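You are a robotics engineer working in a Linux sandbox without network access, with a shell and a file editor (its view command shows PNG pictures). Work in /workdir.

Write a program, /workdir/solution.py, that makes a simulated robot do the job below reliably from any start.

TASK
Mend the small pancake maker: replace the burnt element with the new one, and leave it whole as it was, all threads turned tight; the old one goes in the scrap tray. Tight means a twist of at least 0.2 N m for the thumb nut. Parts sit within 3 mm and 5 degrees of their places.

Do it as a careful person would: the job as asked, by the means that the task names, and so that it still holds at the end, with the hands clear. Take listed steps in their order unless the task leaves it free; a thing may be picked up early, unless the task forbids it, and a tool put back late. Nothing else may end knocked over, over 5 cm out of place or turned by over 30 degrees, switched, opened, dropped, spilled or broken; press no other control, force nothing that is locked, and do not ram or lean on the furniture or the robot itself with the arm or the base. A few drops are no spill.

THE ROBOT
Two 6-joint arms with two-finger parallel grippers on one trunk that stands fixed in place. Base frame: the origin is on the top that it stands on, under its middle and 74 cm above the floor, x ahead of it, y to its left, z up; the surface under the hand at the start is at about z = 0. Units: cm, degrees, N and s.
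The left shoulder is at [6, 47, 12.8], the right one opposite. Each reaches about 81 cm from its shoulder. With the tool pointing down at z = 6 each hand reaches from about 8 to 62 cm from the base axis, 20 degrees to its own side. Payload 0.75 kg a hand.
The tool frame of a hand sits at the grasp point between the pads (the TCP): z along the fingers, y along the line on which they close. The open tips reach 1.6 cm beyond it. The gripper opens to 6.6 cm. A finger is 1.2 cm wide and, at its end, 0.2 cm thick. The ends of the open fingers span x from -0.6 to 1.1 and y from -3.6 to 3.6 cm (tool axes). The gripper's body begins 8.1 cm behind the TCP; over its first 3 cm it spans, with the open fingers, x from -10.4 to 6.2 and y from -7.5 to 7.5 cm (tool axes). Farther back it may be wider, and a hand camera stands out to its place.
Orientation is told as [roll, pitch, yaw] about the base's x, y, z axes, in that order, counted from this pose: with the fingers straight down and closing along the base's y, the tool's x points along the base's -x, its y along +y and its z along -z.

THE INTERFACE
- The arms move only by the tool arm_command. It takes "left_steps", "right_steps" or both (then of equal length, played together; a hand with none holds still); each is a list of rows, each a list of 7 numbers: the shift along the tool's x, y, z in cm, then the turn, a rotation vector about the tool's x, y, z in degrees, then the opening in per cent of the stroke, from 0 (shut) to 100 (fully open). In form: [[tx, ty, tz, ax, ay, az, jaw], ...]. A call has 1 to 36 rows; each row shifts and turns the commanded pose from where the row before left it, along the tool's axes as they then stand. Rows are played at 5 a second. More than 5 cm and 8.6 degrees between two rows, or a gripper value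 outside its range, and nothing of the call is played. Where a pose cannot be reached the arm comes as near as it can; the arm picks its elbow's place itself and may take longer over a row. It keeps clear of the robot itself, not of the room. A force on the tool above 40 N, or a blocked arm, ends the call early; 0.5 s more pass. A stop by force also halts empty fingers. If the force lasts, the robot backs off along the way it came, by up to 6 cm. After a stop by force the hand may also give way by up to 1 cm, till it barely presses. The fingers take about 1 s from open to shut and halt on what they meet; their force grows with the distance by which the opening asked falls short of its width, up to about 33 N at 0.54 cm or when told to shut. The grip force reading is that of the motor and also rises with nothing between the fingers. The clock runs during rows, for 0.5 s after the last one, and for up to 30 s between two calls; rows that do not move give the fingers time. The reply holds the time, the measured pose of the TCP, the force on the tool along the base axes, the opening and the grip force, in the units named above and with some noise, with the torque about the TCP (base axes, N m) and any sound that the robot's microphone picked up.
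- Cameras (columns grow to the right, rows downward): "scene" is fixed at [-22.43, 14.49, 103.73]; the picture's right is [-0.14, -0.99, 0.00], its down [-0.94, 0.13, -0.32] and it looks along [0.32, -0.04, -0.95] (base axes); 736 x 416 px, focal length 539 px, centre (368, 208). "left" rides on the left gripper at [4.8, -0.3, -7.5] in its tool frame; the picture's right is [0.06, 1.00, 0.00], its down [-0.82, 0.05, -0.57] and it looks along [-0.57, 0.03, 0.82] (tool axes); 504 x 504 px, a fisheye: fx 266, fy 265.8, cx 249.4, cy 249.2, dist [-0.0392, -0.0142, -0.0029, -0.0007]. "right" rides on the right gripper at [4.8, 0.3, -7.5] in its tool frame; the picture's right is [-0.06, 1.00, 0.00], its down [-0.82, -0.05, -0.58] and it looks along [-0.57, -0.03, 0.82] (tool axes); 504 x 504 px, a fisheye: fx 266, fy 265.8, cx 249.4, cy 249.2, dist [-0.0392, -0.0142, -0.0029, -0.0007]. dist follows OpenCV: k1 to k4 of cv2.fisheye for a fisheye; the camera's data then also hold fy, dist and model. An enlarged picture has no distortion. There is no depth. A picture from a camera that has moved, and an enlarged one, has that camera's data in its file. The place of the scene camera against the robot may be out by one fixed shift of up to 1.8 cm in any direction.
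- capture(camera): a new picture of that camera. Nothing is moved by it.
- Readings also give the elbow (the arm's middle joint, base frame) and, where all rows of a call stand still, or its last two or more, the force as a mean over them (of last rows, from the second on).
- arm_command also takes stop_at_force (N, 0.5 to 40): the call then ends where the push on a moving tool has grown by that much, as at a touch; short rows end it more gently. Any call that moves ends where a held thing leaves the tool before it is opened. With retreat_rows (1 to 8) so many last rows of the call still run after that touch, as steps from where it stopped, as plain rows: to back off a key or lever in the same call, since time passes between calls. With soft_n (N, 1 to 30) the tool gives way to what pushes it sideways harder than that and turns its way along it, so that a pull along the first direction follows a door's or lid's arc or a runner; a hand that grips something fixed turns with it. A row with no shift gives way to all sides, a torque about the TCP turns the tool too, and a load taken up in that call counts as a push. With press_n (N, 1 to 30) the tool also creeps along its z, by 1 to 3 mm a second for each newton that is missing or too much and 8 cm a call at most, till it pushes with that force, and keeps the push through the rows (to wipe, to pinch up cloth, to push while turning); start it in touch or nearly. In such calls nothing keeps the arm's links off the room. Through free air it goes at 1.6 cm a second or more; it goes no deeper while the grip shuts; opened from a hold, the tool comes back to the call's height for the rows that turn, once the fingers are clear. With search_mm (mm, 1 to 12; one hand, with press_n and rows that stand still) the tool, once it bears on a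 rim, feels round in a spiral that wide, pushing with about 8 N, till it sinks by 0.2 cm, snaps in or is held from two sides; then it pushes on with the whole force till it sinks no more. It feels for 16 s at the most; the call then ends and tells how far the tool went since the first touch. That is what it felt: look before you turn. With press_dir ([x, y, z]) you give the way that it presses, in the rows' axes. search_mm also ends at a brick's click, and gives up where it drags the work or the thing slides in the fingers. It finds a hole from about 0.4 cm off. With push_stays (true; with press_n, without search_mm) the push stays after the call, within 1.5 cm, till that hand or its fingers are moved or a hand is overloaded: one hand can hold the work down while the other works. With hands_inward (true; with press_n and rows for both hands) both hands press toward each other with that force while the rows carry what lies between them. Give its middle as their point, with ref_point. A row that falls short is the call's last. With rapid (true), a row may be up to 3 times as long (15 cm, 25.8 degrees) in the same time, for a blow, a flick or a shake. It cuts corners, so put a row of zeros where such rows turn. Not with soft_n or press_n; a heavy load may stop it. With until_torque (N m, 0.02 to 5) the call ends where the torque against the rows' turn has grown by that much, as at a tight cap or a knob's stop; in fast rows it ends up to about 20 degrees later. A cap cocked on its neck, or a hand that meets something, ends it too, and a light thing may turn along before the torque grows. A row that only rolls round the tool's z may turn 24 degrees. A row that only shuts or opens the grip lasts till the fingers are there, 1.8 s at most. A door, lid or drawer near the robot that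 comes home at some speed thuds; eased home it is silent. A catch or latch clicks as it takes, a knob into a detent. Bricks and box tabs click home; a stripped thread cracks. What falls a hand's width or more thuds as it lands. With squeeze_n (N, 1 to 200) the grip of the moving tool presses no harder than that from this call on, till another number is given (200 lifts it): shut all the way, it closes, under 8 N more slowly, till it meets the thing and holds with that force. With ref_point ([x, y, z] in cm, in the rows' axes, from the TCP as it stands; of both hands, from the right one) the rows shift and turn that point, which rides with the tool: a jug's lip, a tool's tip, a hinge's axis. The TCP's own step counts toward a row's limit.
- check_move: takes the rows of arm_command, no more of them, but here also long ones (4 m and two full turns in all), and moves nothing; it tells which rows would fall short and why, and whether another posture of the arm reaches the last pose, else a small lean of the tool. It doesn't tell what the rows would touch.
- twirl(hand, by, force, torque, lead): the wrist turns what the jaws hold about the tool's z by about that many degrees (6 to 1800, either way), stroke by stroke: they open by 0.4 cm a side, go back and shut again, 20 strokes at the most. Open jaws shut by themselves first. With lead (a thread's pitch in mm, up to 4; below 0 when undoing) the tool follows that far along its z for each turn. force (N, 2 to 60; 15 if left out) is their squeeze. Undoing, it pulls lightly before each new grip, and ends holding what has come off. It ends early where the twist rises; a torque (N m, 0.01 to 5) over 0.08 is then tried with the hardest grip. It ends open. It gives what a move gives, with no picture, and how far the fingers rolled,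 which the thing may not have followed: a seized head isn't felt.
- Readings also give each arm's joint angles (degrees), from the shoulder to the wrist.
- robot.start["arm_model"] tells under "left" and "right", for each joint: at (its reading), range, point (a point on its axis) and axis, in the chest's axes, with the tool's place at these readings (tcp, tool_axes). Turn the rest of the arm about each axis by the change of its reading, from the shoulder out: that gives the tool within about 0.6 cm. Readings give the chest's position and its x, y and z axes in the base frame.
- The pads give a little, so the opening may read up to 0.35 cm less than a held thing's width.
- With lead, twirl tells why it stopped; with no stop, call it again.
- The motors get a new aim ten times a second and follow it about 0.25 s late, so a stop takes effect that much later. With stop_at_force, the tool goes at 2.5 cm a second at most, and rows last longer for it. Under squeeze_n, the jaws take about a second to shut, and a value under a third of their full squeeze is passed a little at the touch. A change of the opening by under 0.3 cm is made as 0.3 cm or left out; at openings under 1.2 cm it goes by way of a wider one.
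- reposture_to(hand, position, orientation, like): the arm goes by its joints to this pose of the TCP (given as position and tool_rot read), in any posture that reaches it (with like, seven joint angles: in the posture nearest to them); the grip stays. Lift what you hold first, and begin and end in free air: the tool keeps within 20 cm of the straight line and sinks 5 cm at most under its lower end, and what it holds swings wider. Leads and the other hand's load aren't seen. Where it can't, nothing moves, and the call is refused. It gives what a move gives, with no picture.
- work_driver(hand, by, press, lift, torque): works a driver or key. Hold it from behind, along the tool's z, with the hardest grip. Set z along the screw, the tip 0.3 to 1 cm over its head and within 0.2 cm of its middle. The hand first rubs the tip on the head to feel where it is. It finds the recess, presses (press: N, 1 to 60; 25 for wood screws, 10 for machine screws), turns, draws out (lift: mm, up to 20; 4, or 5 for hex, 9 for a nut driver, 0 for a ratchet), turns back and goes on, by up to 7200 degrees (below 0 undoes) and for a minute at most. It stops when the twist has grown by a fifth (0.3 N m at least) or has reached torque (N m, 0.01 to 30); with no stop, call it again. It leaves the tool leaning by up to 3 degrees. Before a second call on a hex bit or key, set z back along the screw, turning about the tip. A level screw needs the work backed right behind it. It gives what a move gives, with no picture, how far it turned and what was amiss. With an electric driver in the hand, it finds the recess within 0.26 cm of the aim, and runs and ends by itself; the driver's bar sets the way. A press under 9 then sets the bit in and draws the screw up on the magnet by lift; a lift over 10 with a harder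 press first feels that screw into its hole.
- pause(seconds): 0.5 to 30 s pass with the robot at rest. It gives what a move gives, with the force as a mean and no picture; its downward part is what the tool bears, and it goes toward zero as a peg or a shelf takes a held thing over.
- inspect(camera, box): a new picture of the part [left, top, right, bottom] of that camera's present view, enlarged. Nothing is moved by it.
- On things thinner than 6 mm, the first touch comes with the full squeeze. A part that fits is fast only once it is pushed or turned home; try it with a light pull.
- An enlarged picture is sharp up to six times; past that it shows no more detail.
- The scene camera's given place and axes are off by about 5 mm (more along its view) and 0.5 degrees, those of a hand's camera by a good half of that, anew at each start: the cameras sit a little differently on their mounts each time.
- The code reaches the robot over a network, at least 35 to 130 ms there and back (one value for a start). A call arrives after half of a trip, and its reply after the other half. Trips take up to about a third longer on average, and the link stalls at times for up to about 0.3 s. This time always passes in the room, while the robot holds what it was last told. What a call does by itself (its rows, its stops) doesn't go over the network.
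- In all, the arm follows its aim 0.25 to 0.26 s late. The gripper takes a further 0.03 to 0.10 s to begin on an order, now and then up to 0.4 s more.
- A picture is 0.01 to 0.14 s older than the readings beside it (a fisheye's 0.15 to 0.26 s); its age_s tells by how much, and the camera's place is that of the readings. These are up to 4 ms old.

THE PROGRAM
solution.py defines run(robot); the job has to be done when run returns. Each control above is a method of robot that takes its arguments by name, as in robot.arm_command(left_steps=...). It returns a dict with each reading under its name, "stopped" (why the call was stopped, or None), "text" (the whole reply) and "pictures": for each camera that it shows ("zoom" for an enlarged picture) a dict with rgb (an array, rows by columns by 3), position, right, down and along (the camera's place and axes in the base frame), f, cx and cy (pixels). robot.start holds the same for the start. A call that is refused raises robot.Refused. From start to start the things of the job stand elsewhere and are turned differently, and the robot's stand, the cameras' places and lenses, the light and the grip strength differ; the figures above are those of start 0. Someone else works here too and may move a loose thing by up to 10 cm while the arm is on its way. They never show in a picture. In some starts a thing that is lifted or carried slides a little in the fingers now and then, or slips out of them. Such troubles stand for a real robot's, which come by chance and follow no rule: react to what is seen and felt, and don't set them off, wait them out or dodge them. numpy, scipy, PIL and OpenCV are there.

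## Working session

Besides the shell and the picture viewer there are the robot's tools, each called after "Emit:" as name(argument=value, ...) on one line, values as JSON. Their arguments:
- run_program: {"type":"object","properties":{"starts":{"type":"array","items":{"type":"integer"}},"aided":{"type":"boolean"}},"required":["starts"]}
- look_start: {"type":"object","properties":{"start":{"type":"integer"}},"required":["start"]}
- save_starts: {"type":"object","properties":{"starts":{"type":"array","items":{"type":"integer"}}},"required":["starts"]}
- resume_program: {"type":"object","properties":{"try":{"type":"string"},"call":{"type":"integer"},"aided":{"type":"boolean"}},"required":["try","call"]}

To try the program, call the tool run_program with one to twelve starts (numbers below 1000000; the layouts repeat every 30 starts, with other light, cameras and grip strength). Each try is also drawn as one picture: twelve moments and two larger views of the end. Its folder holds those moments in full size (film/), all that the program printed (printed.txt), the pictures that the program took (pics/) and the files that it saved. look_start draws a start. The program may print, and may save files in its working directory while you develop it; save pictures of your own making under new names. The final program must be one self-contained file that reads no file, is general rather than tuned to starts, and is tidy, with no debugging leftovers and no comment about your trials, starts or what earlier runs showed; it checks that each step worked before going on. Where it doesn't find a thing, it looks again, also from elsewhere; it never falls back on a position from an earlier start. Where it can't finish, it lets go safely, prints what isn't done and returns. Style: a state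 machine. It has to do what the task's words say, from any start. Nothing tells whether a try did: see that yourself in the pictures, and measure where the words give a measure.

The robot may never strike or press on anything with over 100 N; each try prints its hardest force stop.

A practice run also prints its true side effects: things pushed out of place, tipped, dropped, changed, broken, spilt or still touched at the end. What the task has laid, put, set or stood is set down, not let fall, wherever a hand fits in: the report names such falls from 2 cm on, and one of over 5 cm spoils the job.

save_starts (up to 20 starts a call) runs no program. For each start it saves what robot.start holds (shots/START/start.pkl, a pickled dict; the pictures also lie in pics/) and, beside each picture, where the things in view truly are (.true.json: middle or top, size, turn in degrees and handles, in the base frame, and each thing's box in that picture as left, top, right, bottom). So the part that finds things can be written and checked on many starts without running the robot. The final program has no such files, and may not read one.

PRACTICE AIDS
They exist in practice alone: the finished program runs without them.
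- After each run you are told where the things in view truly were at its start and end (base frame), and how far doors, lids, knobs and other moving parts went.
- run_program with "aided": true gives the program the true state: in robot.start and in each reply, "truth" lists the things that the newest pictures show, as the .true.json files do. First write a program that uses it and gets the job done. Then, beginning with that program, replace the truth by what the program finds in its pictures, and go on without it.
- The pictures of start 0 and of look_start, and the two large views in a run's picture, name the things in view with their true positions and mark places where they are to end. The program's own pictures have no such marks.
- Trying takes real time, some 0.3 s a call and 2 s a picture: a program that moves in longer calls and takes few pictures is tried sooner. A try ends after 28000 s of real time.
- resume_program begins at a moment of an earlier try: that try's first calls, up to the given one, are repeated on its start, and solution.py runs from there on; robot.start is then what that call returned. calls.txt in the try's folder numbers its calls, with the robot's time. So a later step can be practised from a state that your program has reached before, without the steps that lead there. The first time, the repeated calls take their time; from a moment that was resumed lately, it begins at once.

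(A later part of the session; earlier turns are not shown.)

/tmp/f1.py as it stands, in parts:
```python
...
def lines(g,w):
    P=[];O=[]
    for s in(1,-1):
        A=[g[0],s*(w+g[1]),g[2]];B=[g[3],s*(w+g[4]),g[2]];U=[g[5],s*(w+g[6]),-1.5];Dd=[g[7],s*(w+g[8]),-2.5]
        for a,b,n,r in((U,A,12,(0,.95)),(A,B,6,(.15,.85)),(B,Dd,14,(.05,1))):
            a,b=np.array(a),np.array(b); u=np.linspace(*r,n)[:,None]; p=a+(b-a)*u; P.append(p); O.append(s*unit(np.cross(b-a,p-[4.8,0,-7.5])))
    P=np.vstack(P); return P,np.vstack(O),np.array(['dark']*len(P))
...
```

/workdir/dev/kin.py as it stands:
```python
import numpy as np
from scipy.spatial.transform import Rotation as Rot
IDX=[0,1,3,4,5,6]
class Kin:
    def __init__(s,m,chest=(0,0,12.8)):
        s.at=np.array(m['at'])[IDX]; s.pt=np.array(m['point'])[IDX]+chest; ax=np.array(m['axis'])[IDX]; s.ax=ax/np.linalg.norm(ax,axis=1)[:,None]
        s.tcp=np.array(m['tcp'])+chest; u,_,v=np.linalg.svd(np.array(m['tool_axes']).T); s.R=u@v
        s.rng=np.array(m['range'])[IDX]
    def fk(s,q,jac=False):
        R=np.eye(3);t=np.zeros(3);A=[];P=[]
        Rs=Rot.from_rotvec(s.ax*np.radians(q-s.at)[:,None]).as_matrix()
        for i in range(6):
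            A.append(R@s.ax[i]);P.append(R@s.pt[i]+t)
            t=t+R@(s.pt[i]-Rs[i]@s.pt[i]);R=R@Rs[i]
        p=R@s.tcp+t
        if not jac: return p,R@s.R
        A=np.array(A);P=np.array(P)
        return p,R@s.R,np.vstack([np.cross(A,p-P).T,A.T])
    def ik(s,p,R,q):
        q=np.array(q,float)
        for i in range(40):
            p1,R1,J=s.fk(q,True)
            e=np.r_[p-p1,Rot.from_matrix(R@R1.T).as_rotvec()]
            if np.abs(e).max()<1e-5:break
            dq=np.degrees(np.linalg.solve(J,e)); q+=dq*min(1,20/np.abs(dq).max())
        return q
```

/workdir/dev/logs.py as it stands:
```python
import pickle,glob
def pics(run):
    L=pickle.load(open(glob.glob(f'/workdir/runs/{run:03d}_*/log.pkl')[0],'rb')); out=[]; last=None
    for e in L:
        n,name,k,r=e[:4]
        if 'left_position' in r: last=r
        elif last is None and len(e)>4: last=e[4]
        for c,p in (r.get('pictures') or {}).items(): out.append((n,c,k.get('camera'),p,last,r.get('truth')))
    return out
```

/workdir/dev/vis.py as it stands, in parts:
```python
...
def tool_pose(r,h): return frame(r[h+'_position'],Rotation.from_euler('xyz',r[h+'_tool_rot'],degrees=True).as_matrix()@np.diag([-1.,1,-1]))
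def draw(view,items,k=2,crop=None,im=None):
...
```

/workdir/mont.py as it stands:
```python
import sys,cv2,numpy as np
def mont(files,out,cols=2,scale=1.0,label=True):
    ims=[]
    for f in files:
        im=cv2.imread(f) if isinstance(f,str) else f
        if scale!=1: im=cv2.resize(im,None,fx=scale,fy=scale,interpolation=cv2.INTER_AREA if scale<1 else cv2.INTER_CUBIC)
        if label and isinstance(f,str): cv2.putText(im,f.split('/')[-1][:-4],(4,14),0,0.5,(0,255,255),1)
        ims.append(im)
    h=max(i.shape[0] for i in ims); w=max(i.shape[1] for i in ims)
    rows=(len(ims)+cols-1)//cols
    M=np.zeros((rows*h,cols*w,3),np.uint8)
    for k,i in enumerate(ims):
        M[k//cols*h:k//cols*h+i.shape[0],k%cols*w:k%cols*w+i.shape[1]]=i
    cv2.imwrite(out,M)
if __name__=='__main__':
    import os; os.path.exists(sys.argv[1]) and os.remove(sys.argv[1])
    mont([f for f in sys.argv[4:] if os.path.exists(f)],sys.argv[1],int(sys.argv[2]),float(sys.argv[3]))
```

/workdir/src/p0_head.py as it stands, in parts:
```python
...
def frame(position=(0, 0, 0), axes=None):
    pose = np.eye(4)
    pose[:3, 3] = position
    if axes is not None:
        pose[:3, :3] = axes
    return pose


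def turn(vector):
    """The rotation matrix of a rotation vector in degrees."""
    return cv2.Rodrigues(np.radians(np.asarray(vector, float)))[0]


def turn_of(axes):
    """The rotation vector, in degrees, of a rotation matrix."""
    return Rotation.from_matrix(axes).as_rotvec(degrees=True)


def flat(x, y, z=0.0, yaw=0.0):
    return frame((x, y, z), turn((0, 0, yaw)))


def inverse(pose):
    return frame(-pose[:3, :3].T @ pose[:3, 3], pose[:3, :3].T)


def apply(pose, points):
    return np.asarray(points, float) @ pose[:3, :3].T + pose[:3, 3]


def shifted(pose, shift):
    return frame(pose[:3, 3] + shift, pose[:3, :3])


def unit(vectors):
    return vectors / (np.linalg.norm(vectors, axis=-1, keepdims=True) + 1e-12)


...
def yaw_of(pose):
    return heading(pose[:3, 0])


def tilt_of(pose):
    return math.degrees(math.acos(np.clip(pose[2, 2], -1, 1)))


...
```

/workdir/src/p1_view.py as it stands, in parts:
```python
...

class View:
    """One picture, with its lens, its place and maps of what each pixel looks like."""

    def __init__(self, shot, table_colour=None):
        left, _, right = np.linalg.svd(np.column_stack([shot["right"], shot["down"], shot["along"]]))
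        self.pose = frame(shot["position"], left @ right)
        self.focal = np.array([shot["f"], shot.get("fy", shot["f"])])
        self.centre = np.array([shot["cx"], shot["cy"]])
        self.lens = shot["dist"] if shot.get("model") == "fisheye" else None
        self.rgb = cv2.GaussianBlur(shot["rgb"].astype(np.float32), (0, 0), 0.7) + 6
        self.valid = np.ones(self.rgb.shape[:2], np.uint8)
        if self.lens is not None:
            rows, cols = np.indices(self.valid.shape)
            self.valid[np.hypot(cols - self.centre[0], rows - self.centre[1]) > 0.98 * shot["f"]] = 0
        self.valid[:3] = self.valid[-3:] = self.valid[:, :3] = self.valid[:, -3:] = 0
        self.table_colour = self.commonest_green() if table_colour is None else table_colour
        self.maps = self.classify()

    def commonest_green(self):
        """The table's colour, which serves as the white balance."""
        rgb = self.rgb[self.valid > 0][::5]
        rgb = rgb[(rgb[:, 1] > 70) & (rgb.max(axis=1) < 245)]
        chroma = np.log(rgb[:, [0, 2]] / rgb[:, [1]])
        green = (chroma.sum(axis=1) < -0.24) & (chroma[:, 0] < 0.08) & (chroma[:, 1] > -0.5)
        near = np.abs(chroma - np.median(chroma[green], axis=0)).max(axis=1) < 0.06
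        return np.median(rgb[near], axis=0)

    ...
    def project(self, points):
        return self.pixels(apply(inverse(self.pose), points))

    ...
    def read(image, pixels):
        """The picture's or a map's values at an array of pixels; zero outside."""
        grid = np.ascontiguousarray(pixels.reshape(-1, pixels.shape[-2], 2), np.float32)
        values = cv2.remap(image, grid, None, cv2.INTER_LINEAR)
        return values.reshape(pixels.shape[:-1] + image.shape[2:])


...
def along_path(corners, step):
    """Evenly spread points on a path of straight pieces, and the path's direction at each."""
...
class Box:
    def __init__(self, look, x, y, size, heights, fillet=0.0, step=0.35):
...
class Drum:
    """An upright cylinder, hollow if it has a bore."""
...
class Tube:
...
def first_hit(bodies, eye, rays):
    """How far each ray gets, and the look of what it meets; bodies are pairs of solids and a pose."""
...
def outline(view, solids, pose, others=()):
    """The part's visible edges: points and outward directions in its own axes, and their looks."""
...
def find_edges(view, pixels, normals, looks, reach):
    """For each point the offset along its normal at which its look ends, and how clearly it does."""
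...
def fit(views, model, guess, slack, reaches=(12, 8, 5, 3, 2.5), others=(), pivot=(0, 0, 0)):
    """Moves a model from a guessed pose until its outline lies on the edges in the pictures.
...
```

View /workdir/pics/m.png

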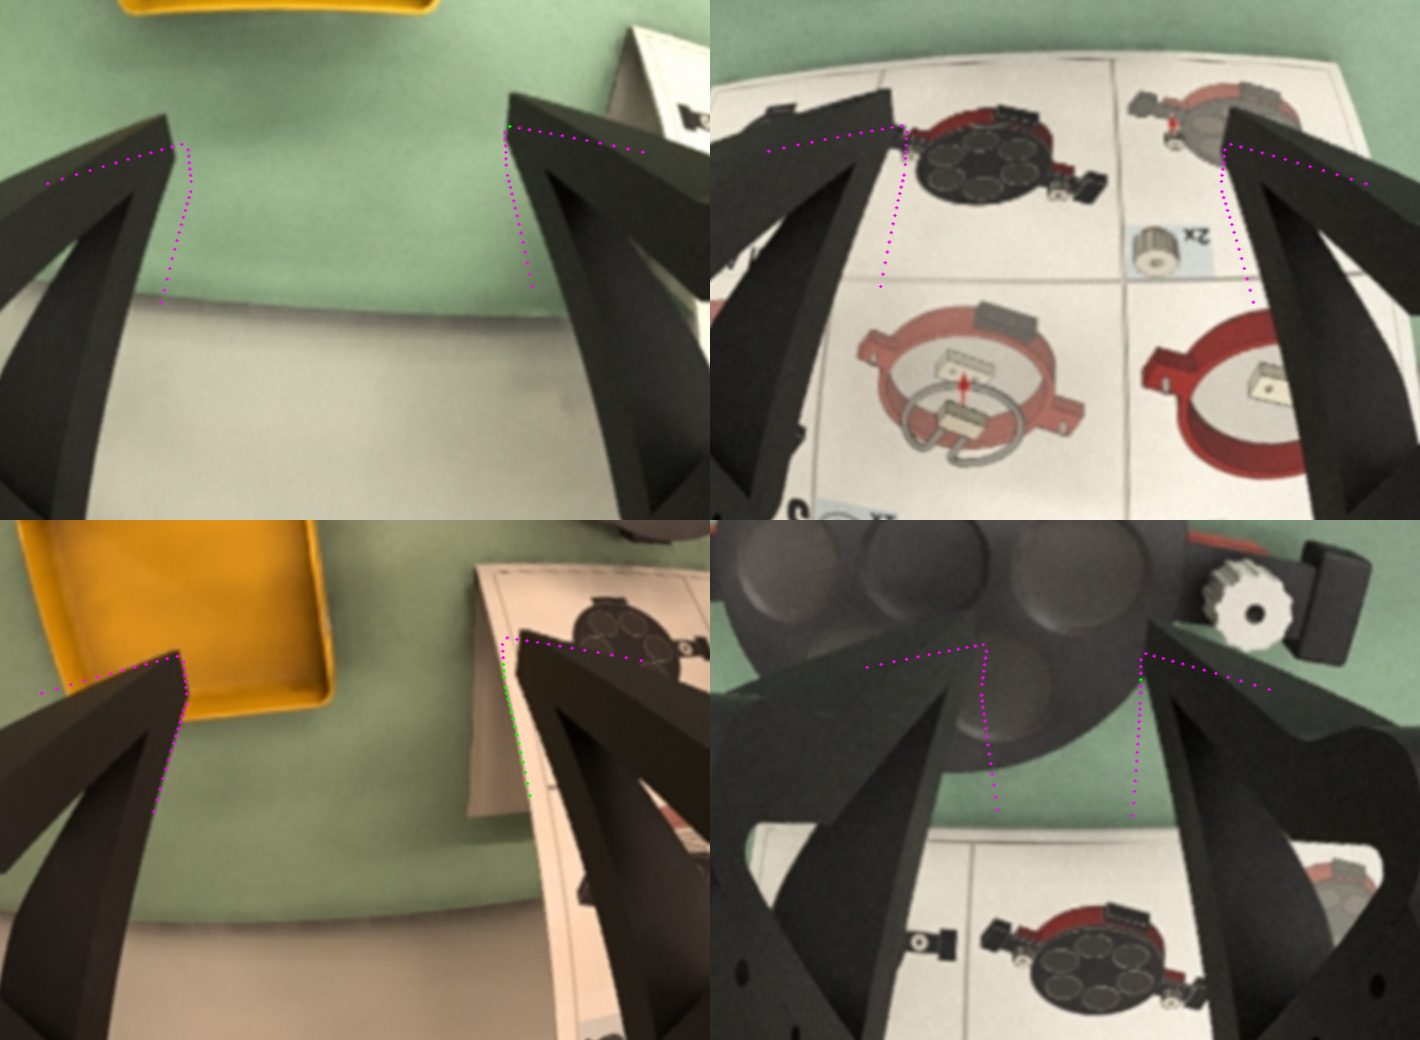

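```bash
cd /workdir; sed -i 's/O.append(s\*unit/O.append(-s*unit/; s/^g=np.array.*/g=np.array([.7,0,1.6,-.5,0,.8,1.9,-1.2,.3])/' /tmp/f1.py; rm pics/m.png; python3 /tmp/f1.py
```

```text
[ 0.9  -0.04  1.64 -0.21 -0.    1.6   1.07 -1.57  0.41] 0.3880635245901639
[ 0.9  -0.03  1.64 -0.11 -0.04  1.54  1.4  -1.42  0.27] 0.8514344262295082
[ 0.91 -0.05  1.61 -0.09 -0.06  1.53  1.36 -1.39  0.25] 0.8570696721311475
[ 0.92 -0.06  1.61 -0.09 -0.06  1.54  1.32 -1.37  0.24] 0.8575819672131147
[ 0.92 -0.06  1.61 -0.09 -0.06  1.54  1.33 -1.36  0.23] 0.858094262295082
[ 0.02 -0.01 -0.    0.03  0.   -0.02] [0.24 0.18 0.2  0.06 0.03 0.09]
[[ 0.31 -0.15  0.06  0.09  0.03 -0.08]
 [ 0.26 -0.3  -0.04  0.14  0.03 -0.15]] [ 0.26 -0.1   0.13  0.04  0.03 -0.01]
[0.75 0.98 0.77 0.91 0.72 1.   0.73 1.   1.   0.53 0.67 0.97 0.83 0.72 0.77 0.92 0.94 0.97 0.94 0.86 0.89 1.   0.86 0.94 0.8  1.   0.88 1.   0.94 1.   0.95 0.92 0.89 0.94 0.83 0.95 0.88 1.   0.53
 0.86 0.98 0.8  0.95 0.91 0.75 0.98 0.33 1.   0.89 0.88 0.73 0.94 0.92 0.97 0.94 0.7  0.78 0.88 0.67 0.95 0.38]
[0.04 0.05 0.09 0.27 0.28 0.23]
```

View /workdir/pics/m.png

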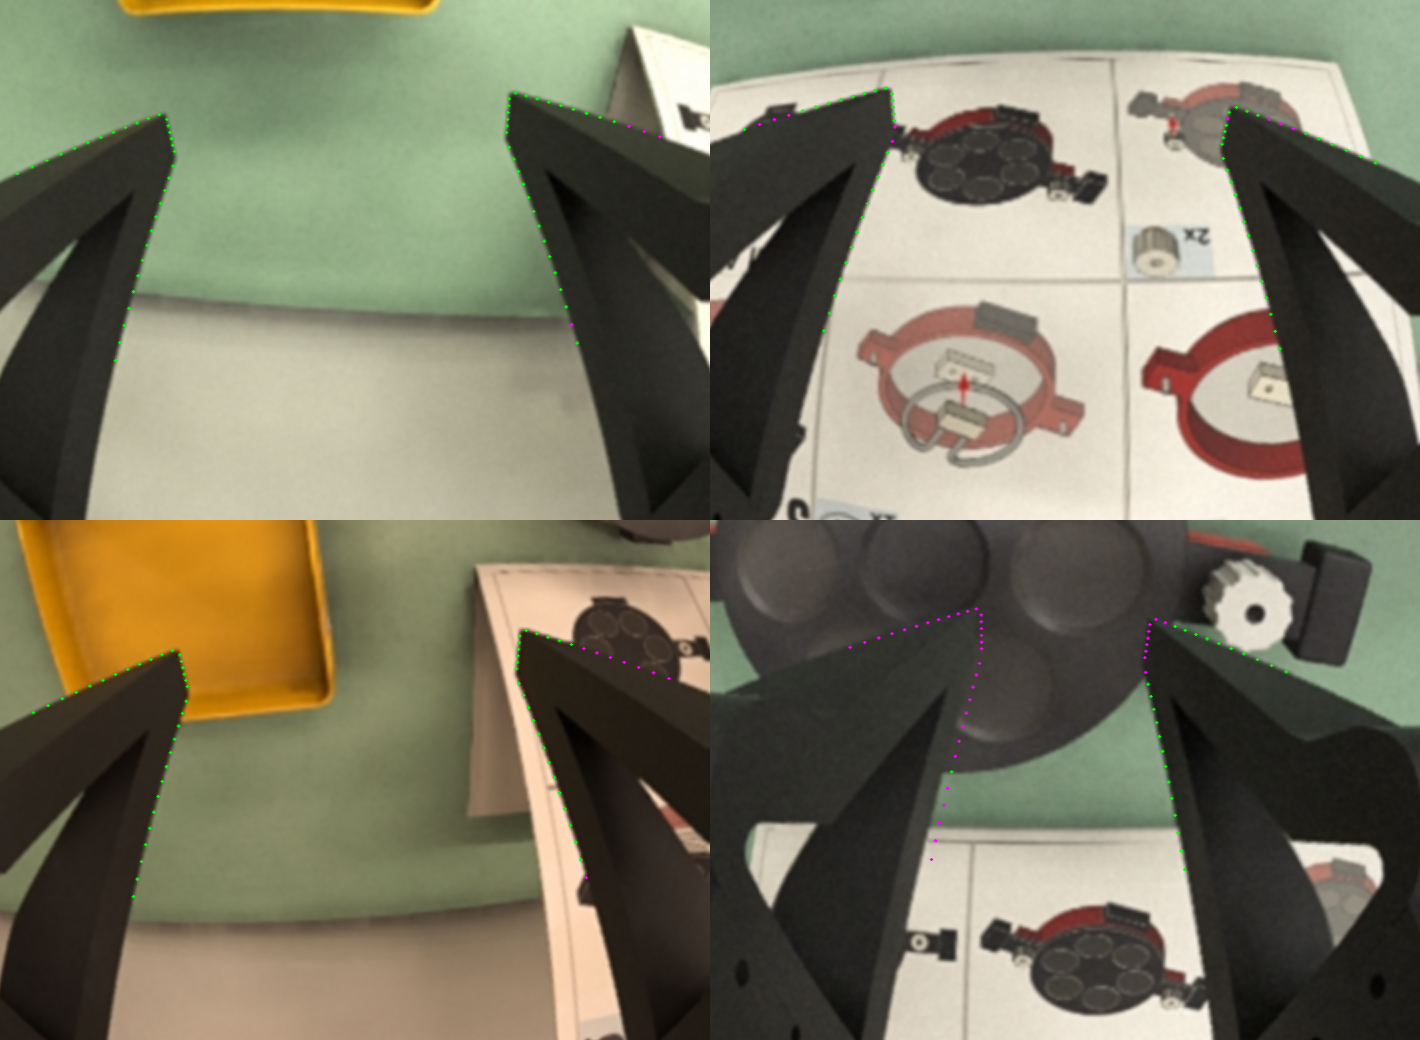

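```bash
cd /workdir; python3 - <<'E'
import re
s=open('src/p1_view.py').read()
s=s.replace('''    seen &= first_hit(bodies, eye, unit(points - 0.5 * margin * outward * (fillets == 0) - eye))[1] == looks \\
        if not fillets.any() else (first_hit(bodies, eye, unit(points - 0.5 * margin * outward - eye))[1] == looks)
''','''    seen &= first_hit(bodies, eye, unit(points - 0.5 * margin * outward - eye))[1] == looks
''')
s=s.replace('''        self.table_colour = self.commonest''','''        if tool is not None:
            self.blank_gripper(tool, opening)
        self.table_colour = self.commonest''')
s=s.replace("def __init__(self, shot, table_colour=None):","def __init__(self, shot, table_colour=None, tool=None, opening=None, mount=None):")
s=s.replace('''        self.focal =''','''        if mount is not None:
            self.pose = tool @ mount @ inverse(tool) @ self.pose
        self.focal =''')
s=s.replace('''    def commonest_green(self):''','''    def blank_gripper(self, tool, opening):
        hidden = np.zeros_like(self.valid)
        for side in (1, -1):
            finger = np.r_[FINGER[::-1], [[2.0, 12, -1.5], [-9, 12, -6], [-9, -4, -6], [-3.2, -4, -6.5], [-2.6, 0.4, -6]]]
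            border = along_path((np.r_[finger, finger[:1]] + [0, opening / 2, 0]) * [1, side, 1], 0.15)[0]
            cv2.fillPoly(hidden, [self.project(apply(tool, border)).round().astype(np.int32)], 1)
        self.valid[cv2.dilate(hidden, np.ones((5, 5), np.uint8)) > 0] = 0

    def commonest_green(self):''')
s=s.replace('''class View:''','''# One finger's outline as its camera sees it, in the tool's axes with the jaws shut: back edge, tip, inner edge.
FINGER = np.array([[1.54, 1.33, -1.5], [0.92, -0.06, 1.6], [-0.09, -0.06, 1.6], [-1.36, 0.23, -2.5]])


class View:''')
s+='''

def finger_outline(opening):
    """Both fingers' edges, as a model for fit."""
    def model(view, tool):
        eye = apply(inverse(tool), view.pose[:3, 3])
        points, outward = [], []
        for side in (1, -1):
            path, tangents = along_path((FINGER + [0, opening / 2, 0]) * [1, side, 1], 0.2)
            points.append(path)
            outward.append(side * unit(np.cross(path - eye, tangents)))
        return np.vstack(points), np.vstack(outward), np.array(["dark"] * 2 * len(path))
    return model
'''
open('src/p1_view.py','w').write(s)
E
cat > dev/bundle.py <<'E'
exec(open('/workdir/dev/vis.py').read())
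def mounts(start=18):
    d=pickle.load(open(f'/workdir/shots/{start}/start.pkl','rb')); M={}; W={}
    for h in HANDS:
        T=tool_pose(d,h); v=View(d['pictures'][h]); F=fit([v],finger_outline(6.6),T,[.3]*6,(16,10,6,3,2.5),pivot=(4.8,0,-7.5))
        M[h]=inverse(F.pose)@T; W[h]=View(d['pictures'][h],None,T,6.6).table_colour
    return M,W
def views(run,M,W,zoom=False):
    out={}
    for n,c,cam,p,l,t in pics(run):
        if cam=='scene' or (c=='zoom' and not zoom): continue
        T=tool_pose(l,cam); v=View(p,W[cam],T,l[cam+'_opening'],M[cam]); v.tool=T; v.last=l; v.h=cam; out[n]=v
    return out
def bundle(build,P,sig,obs,its=4,reach=3):
    """obs: list of [views,key,pose]; build(P)->{key:solids}"""
    names=list(sig); P0=dict(P); P=dict(P)
    for it in range(its):
        B=build(P); Bs=[build({**P,k:P[k]+.01}) for k in names]
        H=np.diag([sig[k]**-2. for k in names]); b=H@[P[k]-P0[k] for k in names]; sh=[]; rms=[]
        for o in obs:
            vs,key,pose=o[:3]; F=fit(vs,B[key],pose,[1,1,1,4,4,4],(6,4,3,2.5)); o[2]=pose=F.pose; sh.append(F.share)
            Js=[];rs=[]
            for v in vs:
                def proj(S,pose):
                    p,ow,L=outline(v,S,pose); px=v.project(apply(pose,p)); return p,px,unit(v.project(apply(pose,p+.02*ow))-px),L
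                p,px,n,L=proj(B[key],pose); f,c,u=find_edges(v,px,n,L,reach); ok=c>.3
                p,px,n,f=p[ok],px[ok],n[ok],f[ok]; cols=[]
                for S in Bs:
                    _,qx,m,_=proj(S[key],pose); d=np.linalg.norm(px[:,None]-qx[None],axis=2)+20*(1-n@m.T); i=d.argmin(1)
                    cols.append(np.where(d.min(1)<1.2,((qx[i]-px)*n).sum(1)/.01,0))
                for e in np.eye(6)*.01: cols.append(((v.project(apply(pose@frame(e[:3],turn(e[3:])),p))-px)*n).sum(1)/.01)
                Js.append(np.column_stack(cols)); rs.append(-f)
            J=np.vstack(Js); r=np.concatenate(rs); w=1/(1+(r/(1.5 if it<its-2 else .8))**2)**2; k=len(names); rms.append(np.median(abs(r)))
            A=J.T@(w[:,None]*J); bb=J.T@(w*r); A[k:,k:]+=np.diag(np.array([1,1,1,4,4,4.])**-2)
            K=A[:k,k:]@np.linalg.inv(A[k:,k:]); H+=A[:k,:k]-K@A[k:,:k]; b+=bb[:k]-K@bb[k:]
        d=-np.linalg.solve(H,b)
        for k,x in zip(names,d): P[k]+=x
        print(it,round(np.mean(sh),3),round(np.mean(rms),3))
    print({k:(round(float(P[k]),2),round(float(s),2)) for k,s in zip(names,np.sqrt(np.diag(np.linalg.inv(H))))}); print(np.array(sh))
    return P
E
cat > /tmp/f2.py <<'E'
exec(open('/workdir/dev/bundle.py').read())
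M,W=mounts()
def build(P):
    g=type('g',(),P)
    plate=[Drum('dark',0,0,g.pr,(g.rim,g.top)),Box('dark',0,0,(g.ew,27.4),(g.rim,g.top))]+[Box('dark',0,s*g.hy,(g.hl,g.hw),(g.h0,g.h1),g.hf) for s in(1,-1)]
    base=[Drum('red',0,0,g.br,(g.b0,g.rim),g.bore)]+[Box('red',0,s*(g.le+8.3)/2,(g.lw,g.le-8.3),(g.l0,g.rim),.05) for s in(1,-1)]
    base+=[Box('dark',-(g.fx+8.2)/2,0,(g.fx-8.2,g.fw),(g.f0,g.f1),g.ff),Box('dark',(g.cx+8.3)/2,0,(g.cx-8.3,g.cw),(g.c0,g.c1),.1)]
    nuts=[d for s in(1,-1) for d in(Drum('pale',0,s*10.4,g.nr,(g.top,g.nt),step=.3),Drum('dark',0,s*10.4,g.nh,(g.nt-.3,g.nt+.02)))]
    inner=[Drum('',0,0,g.bore,(0,g.fl))]+[Drum('dark',0,s*g.sy,g.sr,(g.s1-.3,g.s1+.02)) for s in(1,-1)]+[Box('',0,0,(2.8,4.6),(g.fl,g.s1))]
    studs=[Drum('grey',0,s*10.4,.3,(g.rim,5.8),step=.3) for s in(1,-1)]
    return dict(closed=plate+base+nuts,open=base+inner+studs,plate=plate)
P=dict(pr=8.6,rim=4.5,top=4.9,ew=2.8,hy=14.5,hl=4.5,hw=2.2,h0=3.3,h1=5.1,hf=.25,br=8.6,b0=.3,bore=7.7,le=11.7,lw=3.4,l0=3,fx=9.6,fw=6.5,f0=.8,f1=3.4,ff=.2,cx=9.2,cw=2.5,c0=.8,c1=3,nr=1.25,nt=7.1,nh=.3,fl=.8,sy=1.1,sr=.27,s1=2.6)
if __name__=='__main__':
    V=views(6,M,W); B=build(P); obs=[]
    import time
    for n,v in list(V.items())[:15]:
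        t=time.time(); F=fit([v],B['closed'],flat(27,11),[1.5,1.5,1,4,4,4],(25,18,12,8,5,3,2.5)); print(n,F.share,F.count,F.spread,F.pose[:3,3],turn_of(F.pose[:3,:3]),time.time()-t); obs.append([[v],'closed',F.pose])
    V=views(13,M,W)
    for n in (38,40,43,46,49):
        v=V[n]; F=fit([v],B['open'],flat(26.6,10.5),[1.5,1.5,1,4,4,4],(25,18,12,8,5,3,2.5)); print(n,F.share,F.count,F.spread,F.pose[:3,3],turn_of(F.pose[:3,:3])); obs.append([[v],'open',F.pose])
    sig={k:.5 for k in P}; sig.update(top=.01,nt=.05,pr=.05,h0=.05,h1=.05,hf=.1,ff=.1)
    P=bundle(build,P,sig,obs,5); B=build(P); pickle.dump((P,[o[2] for o in obs]),open('/tmp/b1.pkl','wb'))
    mont([draw(obs[i][0][0],[(B[obs[i][1]],obs[i][2])],1.6)[:560] for i in (1,3,7,9,16,18)],'/workdir/pics/m.png',2)
E
rm pics/m.png; time python3 /tmp/f2.py
```

```text
3 0.8 344 [0.04 0.02 0.04 0.45 0.42 0.13] [28.05 11.77 -0.31] [ 1.92 -2.03 -0.67] 0.12213921546936035
5 0.7705382436260623 272 [0.03 0.02 0.03 0.31 0.29 0.12] [27.78 11.54 -0.33] [ 2.02 -2.18 -1.31] 0.12048029899597168
7 0.6732394366197183 239 [0.05 0.04 0.07 0.37 0.57 0.16] [27.49 11.56 -0.74] [ 1.22 -2.16 -1.87] 0.11239314079284668
9 0.6827956989247311 254 [0.04 0.03 0.05 0.24 0.37 0.12] [27.5  11.46 -0.77] [ 1.92 -2.1  -1.89] 0.11554718017578125
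11 0.687793427230047 293 [0.03 0.04 0.05 0.25 0.33 0.11] [27.46 11.47 -0.8 ] [ 1.97 -1.69 -1.66] 0.10879087448120117
13 0.7738693467336684 308 [0.04 0.02 0.04 0.27 0.35 0.18] [27.91 11.39 -0.34] [ 1.71 -2.5  -1.82] 0.11356973648071289
15 0.6306818181818182 111 [0.08 0.05 0.08 0.47 0.52 0.51] [27.96 11.15 -0.11] [ 1.38 -3.37 -2.2 ] 0.11264681816101074
17 0.7054054054054054 261 [0.04 0.02 0.03 0.22 0.35 0.23] [28.07 11.05  0.12] [ 1.32 -2.88 -1.35] 0.11301255226135254
19 0.6335078534031413 121 [0.08 0.04 0.06 0.37 0.39 0.57] [27.99 10.78  0.25] [ 1.1  -3.24 -0.62] 0.11174201965332031
21 0.7900874635568513 271 [0.03 0.02 0.04 0.39 0.32 0.13] [27.68 11.58 -0.44] [ 2.31 -1.97 -1.37] 0.10938429832458496
23 0.7466666666666667 224 [0.03 0.03 0.04 0.53 0.35 0.16] [27.71 11.55 -0.31] [ 1.63 -2.15 -1.17] 0.10942459106445312
25 0.7427536231884058 205 [0.03 0.03 0.04 0.43 0.4  0.14] [27.82 11.33 -0.45] [ 1.85 -2.05 -1.1 ] 0.11101698875427246
27 0.7380352644836272 293 [0.03 0.02 0.03 0.29 0.33 0.12] [27.71 11.34 -0.44] [ 2.01 -2.06 -1.22] 0.10923218727111816
29 0.7323076923076923 238 [0.04 0.03 0.06 0.39 0.37 0.1 ] [27.85 11.51 -0.38] [ 2.58 -1.98 -1.34] 0.10805106163024902
31 0.7751937984496124 300 [0.03 0.02 0.03 0.3  0.35 0.12] [27.72 11.66 -0.51] [ 2.07 -1.92 -1.32] 0.11041665077209473
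38 0.7651515151515151 202 [0.04 0.03 0.05 0.92 0.58 0.27] [27.57 11.14 -0.52] [ 1.39 -1.65 -1.49]
40 0.7142857142857143 120 [0.02 0.03 0.03 0.47 0.34 0.24] [27.15 10.87 -0.49] [ 1.43 -1.13 -3.22]
43 0.7679558011049724 139 [0.03 0.03 0.05 0.45 0.41 0.31] [27.24 10.73 -0.44] [ 1.65 -2.79 -2.18]
46 0.663594470046083 144 [0.03 0.02 0.04 0.39 0.36 0.18] [27.12 10.69 -0.68] [ 1.84 -1.63 -2.49]
49 0.7307692307692307 114 [0.02 0.03 0.02 0.4  0.49 0.29] [27.26 10.58 -0.46] [ 2.71 -2.   -1.37]
0 0.729 0.374
1 0.755 0.337
2 0.822 0.28
3 0.854 0.241
4 0.857 0.213
{'pr': (8.61, 0.01), 'rim': (4.47, 0.02), 'top': (4.9, 0.01), 'ew': (2.79, 0.01), 'hy': (14.38, 0.01), 'hl': (4.39, 0.01), 'hw': (2.42, 0.02), 'h0': (3.34, 0.03), 'h1': (5.16, 0.02), 'hf': (0.4, 0.03), 'br': (8.6, 0.01), 'b0': (1.35, 0.02), 'bore': (7.78, 0.01), 'le': (11.63, 0.02), 'lw': (2.97, 0.01), 'l0': (2.82, 0.04), 'fx': (9.57, 0.01), 'fw': (5.99, 0.02), 'f0': (1.45, 0.08), 'f1': (3.88, 0.03), 'ff': (0.32, 0.03), 'cx': (9.27, 0.09), 'cw': (2.81, 0.08), 'c0': (0.79, 0.5), 'c1': (3.02, 0.36), 'nr': (1.24, 0.0), 'nt': (7.1, 0.01), 'nh': (0.31, 0.0), 'fl': (0.8, 0.5), 'sy': (1.2, 0.01), 'sr': (0.29, 0.01), 's1': (2.71, 0.03)}
[0.91 0.86 0.84 0.82 0.8  0.81 0.77 0.74 0.82 0.89 0.87 0.86 0.82 0.89 0.88 0.96 0.9  0.94 0.91 0.87]
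real	1m3.249s
user	1m2.862s
sys	0m0.564s
```

View /workdir/pics/m.png

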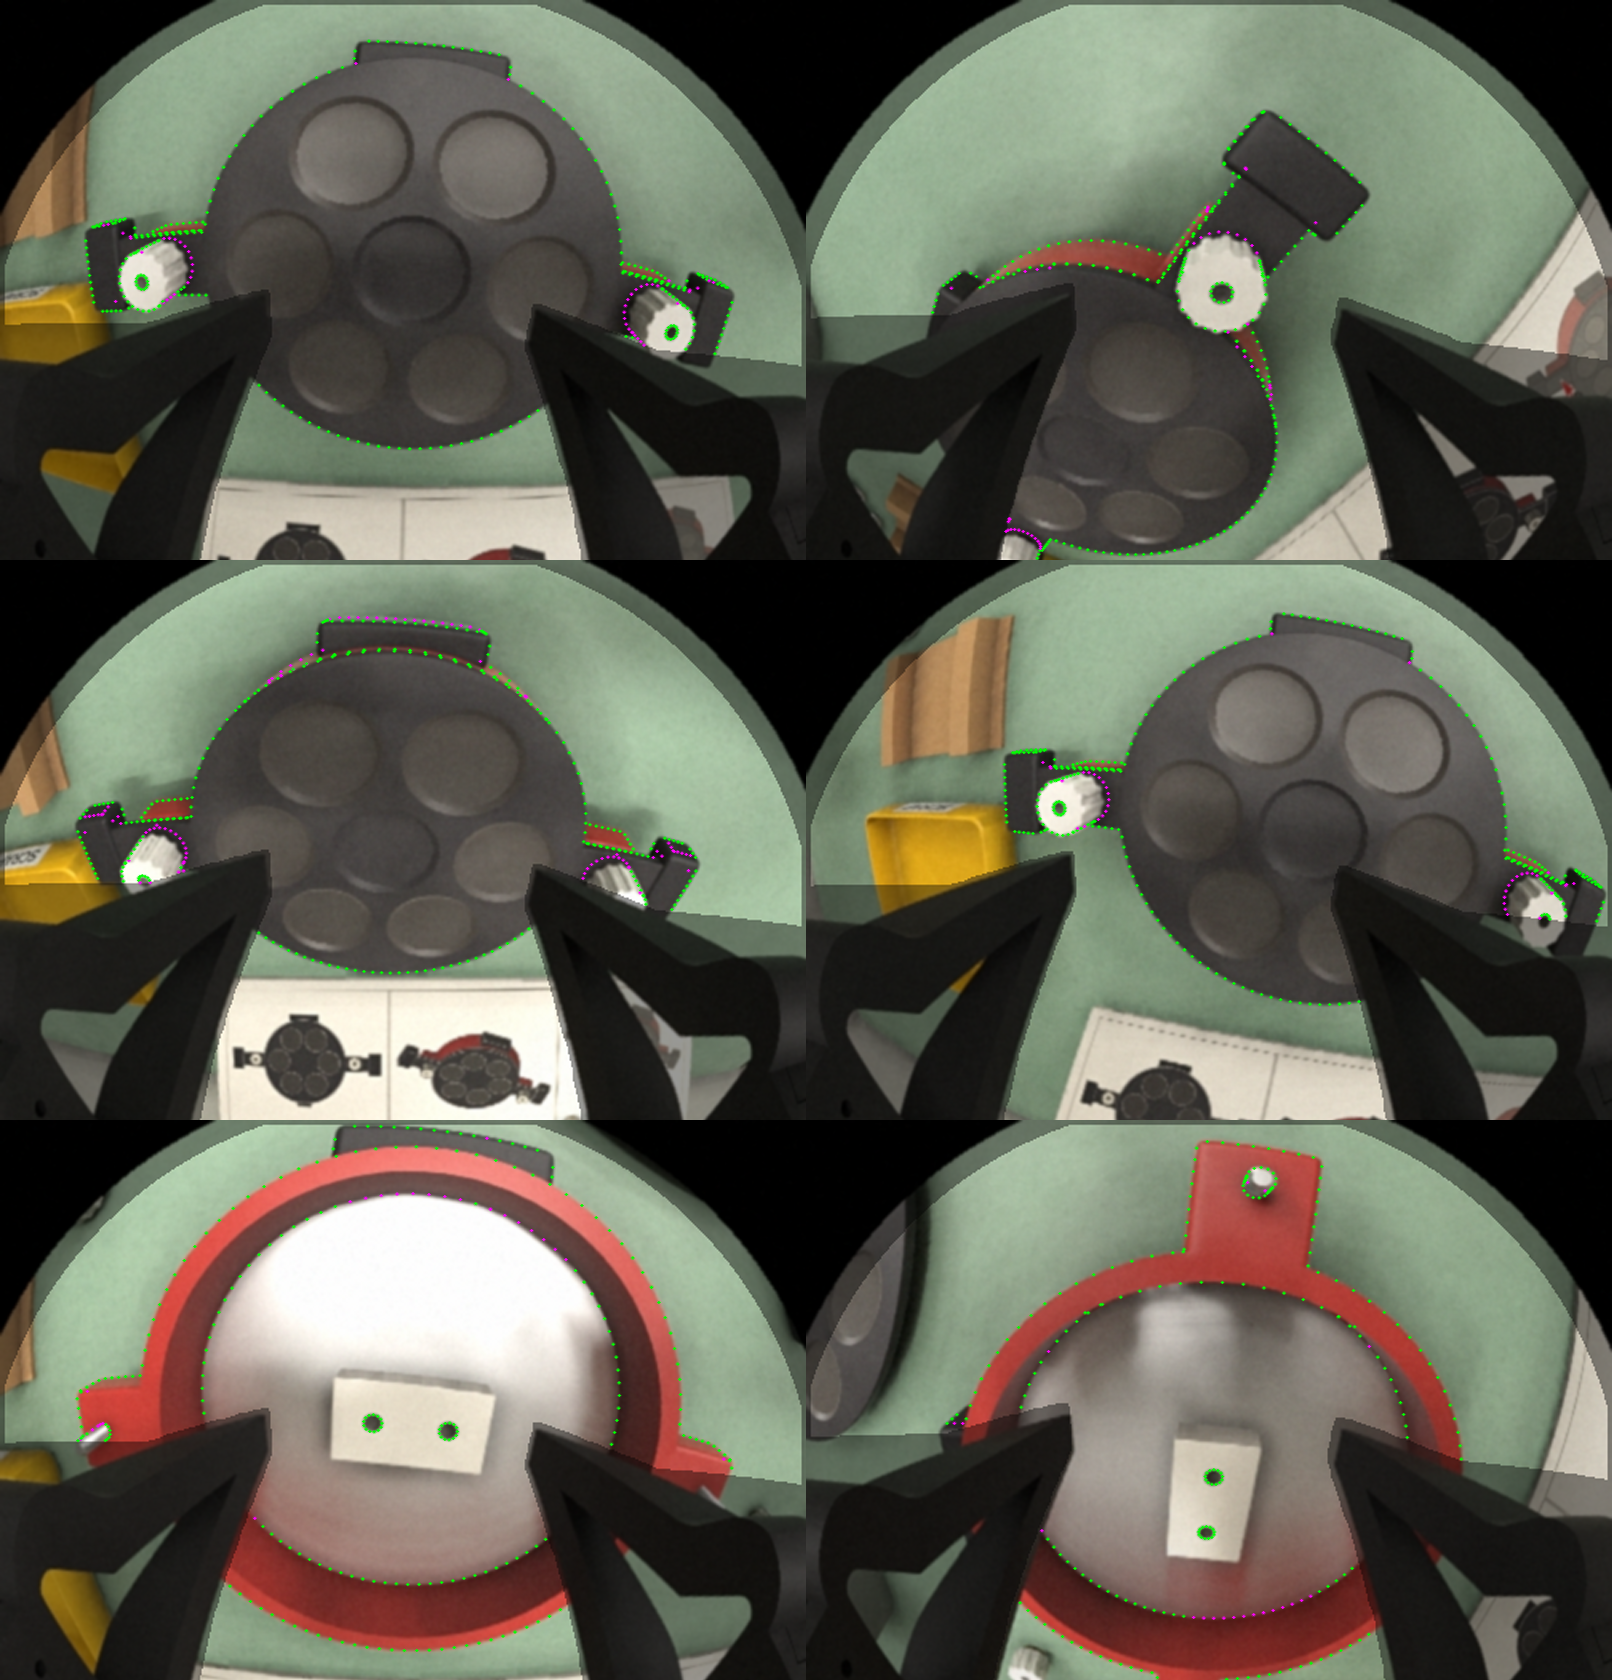

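```bash
cd /workdir; cat > /tmp/f3.py <<'E'
exec(open('/tmp/f2.py').read().split("if __name__")[0])
from kin import Kin,IDX
from scipy.optimize import least_squares
P,poses=pickle.load(open('/tmp/b1.pkl','rb'))
V=list(views(6,M,W).values())[:15]
K=Kin(pickle.load(open('/workdir/shots/18/start.pkl','rb'))['arm_model']['left'])
B=build(P); O=[]
for v,p in zip(V,poses):
    F=fit([v],B['closed'],p,[1,1,1,4,4,4],(4,3,2.5)); rel=inverse(v.tool)@F.pose
    q=K.ik(v.tool[:3,3],v.tool[:3,:3],np.array(v.last['left_joint angles'])[IDX])
    true=flat(27,11)@inverse(rel)
    print(q,'tcp',v.tool[:3,3],'err',true[:3,3]-v.tool[:3,3],turn_of(true[:3,:3]@v.tool[:3,:3].T),F.spread[3:])
    O.append((q,rel,F.spread,v.tool))
def res(x,mode):
    r=[]
    for q,rel,sp,T in O:
        dq=x[:6]*mode[0]
        p,R=K.fk(q+dq); Tt=frame(p+x[12:15]*mode[2],turn(x[15:18]*mode[3])@R)@frame(x[6:9]*mode[1],turn(x[9:12]*mode[1]))
        D=inverse(flat(27,11))@Tt@rel; r.append(np.r_[(apply(D,(0,0,5))-(0,0,5))/.05,turn_of(D[:3,:3])/np.maximum(sp[3:],.2)])
    return np.r_[np.concatenate(r),x/np.r_[[3]*6,[.1]*3,[.4]*3,[1]*3,[4]*3]]
for mode in[(1,0,0,0),(1,1,0,0),(0,1,1,1),(1,1,1,0),(1,1,1,1)]:
    s=least_squares(res,np.zeros(18),args=(mode,)); r=s.fun[:90].reshape(15,6); print(mode,s.x,'\n   rms',np.sqrt((r**2).mean(0))*[.05,.05,.05,.3,.3,.2])
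E
python3 /tmp/f3.py
```

```text
[60.05 10.83 81.4  -0.37 87.9  60.11] tcp [26.8  11.18 20.01] err [-0.29 -0.07  0.34] [-2.01  2.17  0.66] [0.41 0.42 0.11]
[59.99 13.19 92.63 -0.39 73.5  60.14] tcp [27.   10.92 12.5 ] err [-0.29 -0.1   0.36] [-1.99  2.22  1.29] [0.25 0.27 0.1 ]
[ 50.79  -1.04 112.83  -0.39  68.56  51.18] tcp [27.06 21.4  11.79] err [-0.36 -0.19  0.33] [-2.17  1.56  1.51] [0.28 0.52 0.12]
[ 50.69  -0.43 114.91  -0.33  64.81  -8.72] tcp [27.16 21.31 10.44] err [-0.42 -0.1   0.34] [-2.18  1.79  1.75] [0.22 0.32 0.11]
[ 48.96  -3.05 115.23  -0.34  67.87 -40.96] tcp [27.16 22.85 11.77] err [-0.43 -0.05  0.3 ] [-2.3   1.7   1.66] [0.21 0.31 0.09]
[ 62.79   0.76 108.21  -0.63  71.15  17.85] tcp [22.04 16.25 12.99] err [-0.45 -0.08  0.33] [-2.04  2.29  1.42] [0.24 0.33 0.14]
[ 70.25   8.68 104.07  -0.61  67.46  70.43] tcp [19.04 11.3   9.98] err [-0.38 -0.1   0.38] [-1.47  2.53  1.53] [0.39 0.45 0.36]
[ 74.41   6.49 103.11 -21.12  67.5   81.67] tcp [22.9  11.23 13.09] err [-0.38  0.14  0.13] [-1.33  2.96  1.36] [0.2  0.32 0.15]
[ 80.31   6.52 109.   -22.79  62.55  90.58] tcp [19.12 11.03 10.29] err [-0.43  0.19  0.17] [-1.15  3.01  1.59] [0.36 0.29 0.33]
[57.47  7.77 98.48  8.31 61.43 54.46] tcp [27.03  9.32 13.99] err [-0.12 -0.06  0.54] [-2.09  2.07  1.4 ] [0.31 0.31 0.1 ]
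[ 59.79  12.55  90.54  -0.46  77.02 104.85] tcp [27.03 11.21 14.02] err [-0.17 -0.1   0.34] [-1.85  2.18  1.16] [0.42 0.31 0.12]
[ 57.89   9.14  96.29  -0.72  75.34 -76.77] tcp [27.08 13.85 13.52] err [-0.35  0.17  0.35] [-2.15  2.21  1.27] [0.4  0.35 0.13]
[  57.81    8.92   96.55   -0.72   75.16 -121.95] tcp [27.09 13.94 13.54] err [-0.27  0.16  0.34] [-2.11  2.09  1.24] [0.26 0.31 0.1 ]
[ 57.67   8.8   96.75  -0.59  75.32 -32.73] tcp [27.06 14.09 13.52] err [-0.42  0.06  0.32] [-2.34  2.13  1.34] [0.35 0.33 0.08]
[ 56.09   6.19 100.19  -0.58  74.33  55.5 ] tcp [27.2  15.83 13.55] err [-0.34 -0.14  0.35] [-2.16  2.01  1.29] [0.26 0.33 0.1 ]
(1, 0, 0, 0) [-0.88 -0.94  0.59  2.83 -0.42 -0.41  0.    0.    0.    0.    0.    0.    0.    0.    0.    0.    0.    0.  ] 
   rms [0.08 0.11 0.04 0.09 0.3  0.06]
(1, 1, 0, 0) [-0.99 -0.73  0.7   2.84 -0.59 -0.45  0.05 -0.11 -0.21  0.1  -0.01  0.01  0.    0.    0.    0.    0.    0.  ] 
   rms [0.04 0.04 0.03 0.14 0.22 0.05]
(0, 1, 1, 1) [ 0.    0.    0.    0.    0.    0.    0.02 -0.13 -0.23 -0.2   0.05  1.94 -0.28  0.05  0.09 -2.21  2.37  3.36] 
   rms [0.08 0.11 0.1  0.19 0.32 0.25]
(1, 1, 1, 0) [-1.04  0.02 -0.19  2.86 -0.48 -0.52  0.02 -0.13 -0.04  0.06  0.06  0.01 -0.25  0.37  0.21  0.    0.    0.  ] 
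   rms [0.03 0.02 0.03 0.14 0.2  0.04]
(1, 1, 1, 1) [-0.88 -0.17  0.    2.51 -0.65 -0.54  0.02 -0.13 -0.04 -0.   -0.02  0.01 -0.22  0.34  0.18 -0.08  0.52  0.27] 
   rms [0.03 0.02 0.02 0.08 0.13 0.05]
```

```bash
cd /workdir; cat > /tmp/f4.py <<'E'
exec(open('/workdir/dev/bundle.py').read())
M,W=mounts()
def build(P):
    g=type('g',(),P); out={}
    for key,tl,bl in(('new','grey','grey'),('old','dark','thing')):
        ring=arc(0,0,g.z,g.R,g.a,360-g.a)
        def leg(s):
            c=np.array([[g.x1,s*g.ly,g.z],[g.x2,s*g.ly2,g.z],ring[0]*[1,s,1]]); 
            return np.array([[g.bx+g.bw/2,s*g.ly,g.z],c[0],c[1]])
        path=np.r_[leg(1),ring,leg(-1)[::-1]]
        out[key]=[Tube(tl,path,g.r,.3),Box(bl,g.bx,0,(g.bw,g.bl),(g.b0,4.35),g.bf,.2)]
    return out
P=dict(z=3.6,R=5.8,a=22,x1=4.6,ly=1.0,x2=5.3,ly2=1.35,bx=0,bw=2.1,bl=4.2,b0=2.7,bf=.15,r=.3)
if __name__=='__main__':
    V=views(13,M,W,True); B=build(P); obs=[]
    E0=flat(6.7,-22.5,0,31)@frame((0,0,1.5),turn((0,22,0)))@frame((0,0,-2.9))
    for n in (53,55,56,58,59,61,62):
        v=V[n]
        if v.lens is None: F=fit([v],B['new'],obs[-1][2],[1,1,1,4,4,4],(12,8,5,3,2.5))
        else: F=max((fit([v],B['new'],shifted(E0,d),[1.5,1.5,1,4,4,4],(25,18,12,8,5,3,2.5),pivot=(0,0,3.6)) for d in [(0,0,0),(1,0,0),(-1,0,0),(0,1,0),(0,-1,0),(0,0,1),(0,0,-1)]),key=lambda F:F.count)
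        print(n,F.share,F.count,F.spread,apply(F.pose,(0,0,2.9)),tilt_of(F.pose),yaw_of(F.pose)); obs.append([[v],'new',F.pose])
    sig={k:.4 for k in P}; sig.update(R=.02,a=5,bf=.1)
    P=bundle(build,P,sig,obs,6); B=build(P); pickle.dump((P,[o[2] for o in obs]),open('/tmp/b2.pkl','wb'))
    mont([draw(obs[i][0][0],[(B[obs[i][1]],obs[i][2])],1.4,500) for i in (0,1,3,2,4,6)],'/workdir/pics/m.png',3)
E
rm pics/m.png; time python3 /tmp/f4.py
```

```text
53 0.7194444444444444 259 [0.06 0.02 0.1  0.76 0.82 0.93] [  7.72 -21.29   0.79] 22.859638895362412 32.25534508574493
55 0.6578947368421053 200 [0.03 0.02 0.04 0.5  0.49 0.67] [  7.25 -21.5    0.97] 20.67498384313876 33.86769704718654
56 0.46382978723404256 109 [0.04 0.02 0.04 0.29 0.45 0.37] [  7.21 -21.43   1.15] 20.652629354101926 33.441034312014544
58 0.6 102 [0.4  0.07 0.06 0.35 0.57 3.45] [  7.08 -20.88   1.44] 22.151455476477654 30.76591406908531
59 0.4583333333333333 77 [0.21 0.03 0.03 0.18 0.28 2.63] [  7.27 -20.54   1.31] 21.195326408675133 32.14484701238464
61 0.5244444444444445 118 [0.18 0.05 0.05 0.33 0.44 2.55] [  7.11 -20.81   1.55] 20.64359094770784 30.53343527998894
62 0.5043859649122807 115 [0.06 0.02 0.02 0.14 0.15 1.45] [  7.03 -20.88   1.59] 21.09383562427346 33.98242791020804
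0 0.562 0.808
1 0.589 0.749
2 0.62 0.726
3 0.666 0.703
4 0.717 0.627
5 0.723 0.579
{'z': (3.61, 0.01), 'R': (5.8, 0.02), 'a': (24.41, 1.08), 'x1': (4.39, 0.18), 'ly': (1.24, 0.01), 'x2': (5.25, 0.06), 'ly2': (1.41, 0.04), 'bx': (-0.4, 0.02), 'bw': (2.21, 0.03), 'bl': (4.18, 0.02), 'b0': (2.73, 0.04), 'bf': (0.24, 0.02), 'r': (0.25, 0.0)}
[0.96 0.8  0.77 0.67 0.59 0.62 0.64]
real	0m6.509s
user	0m6.375s
sys	0m0.336s
```

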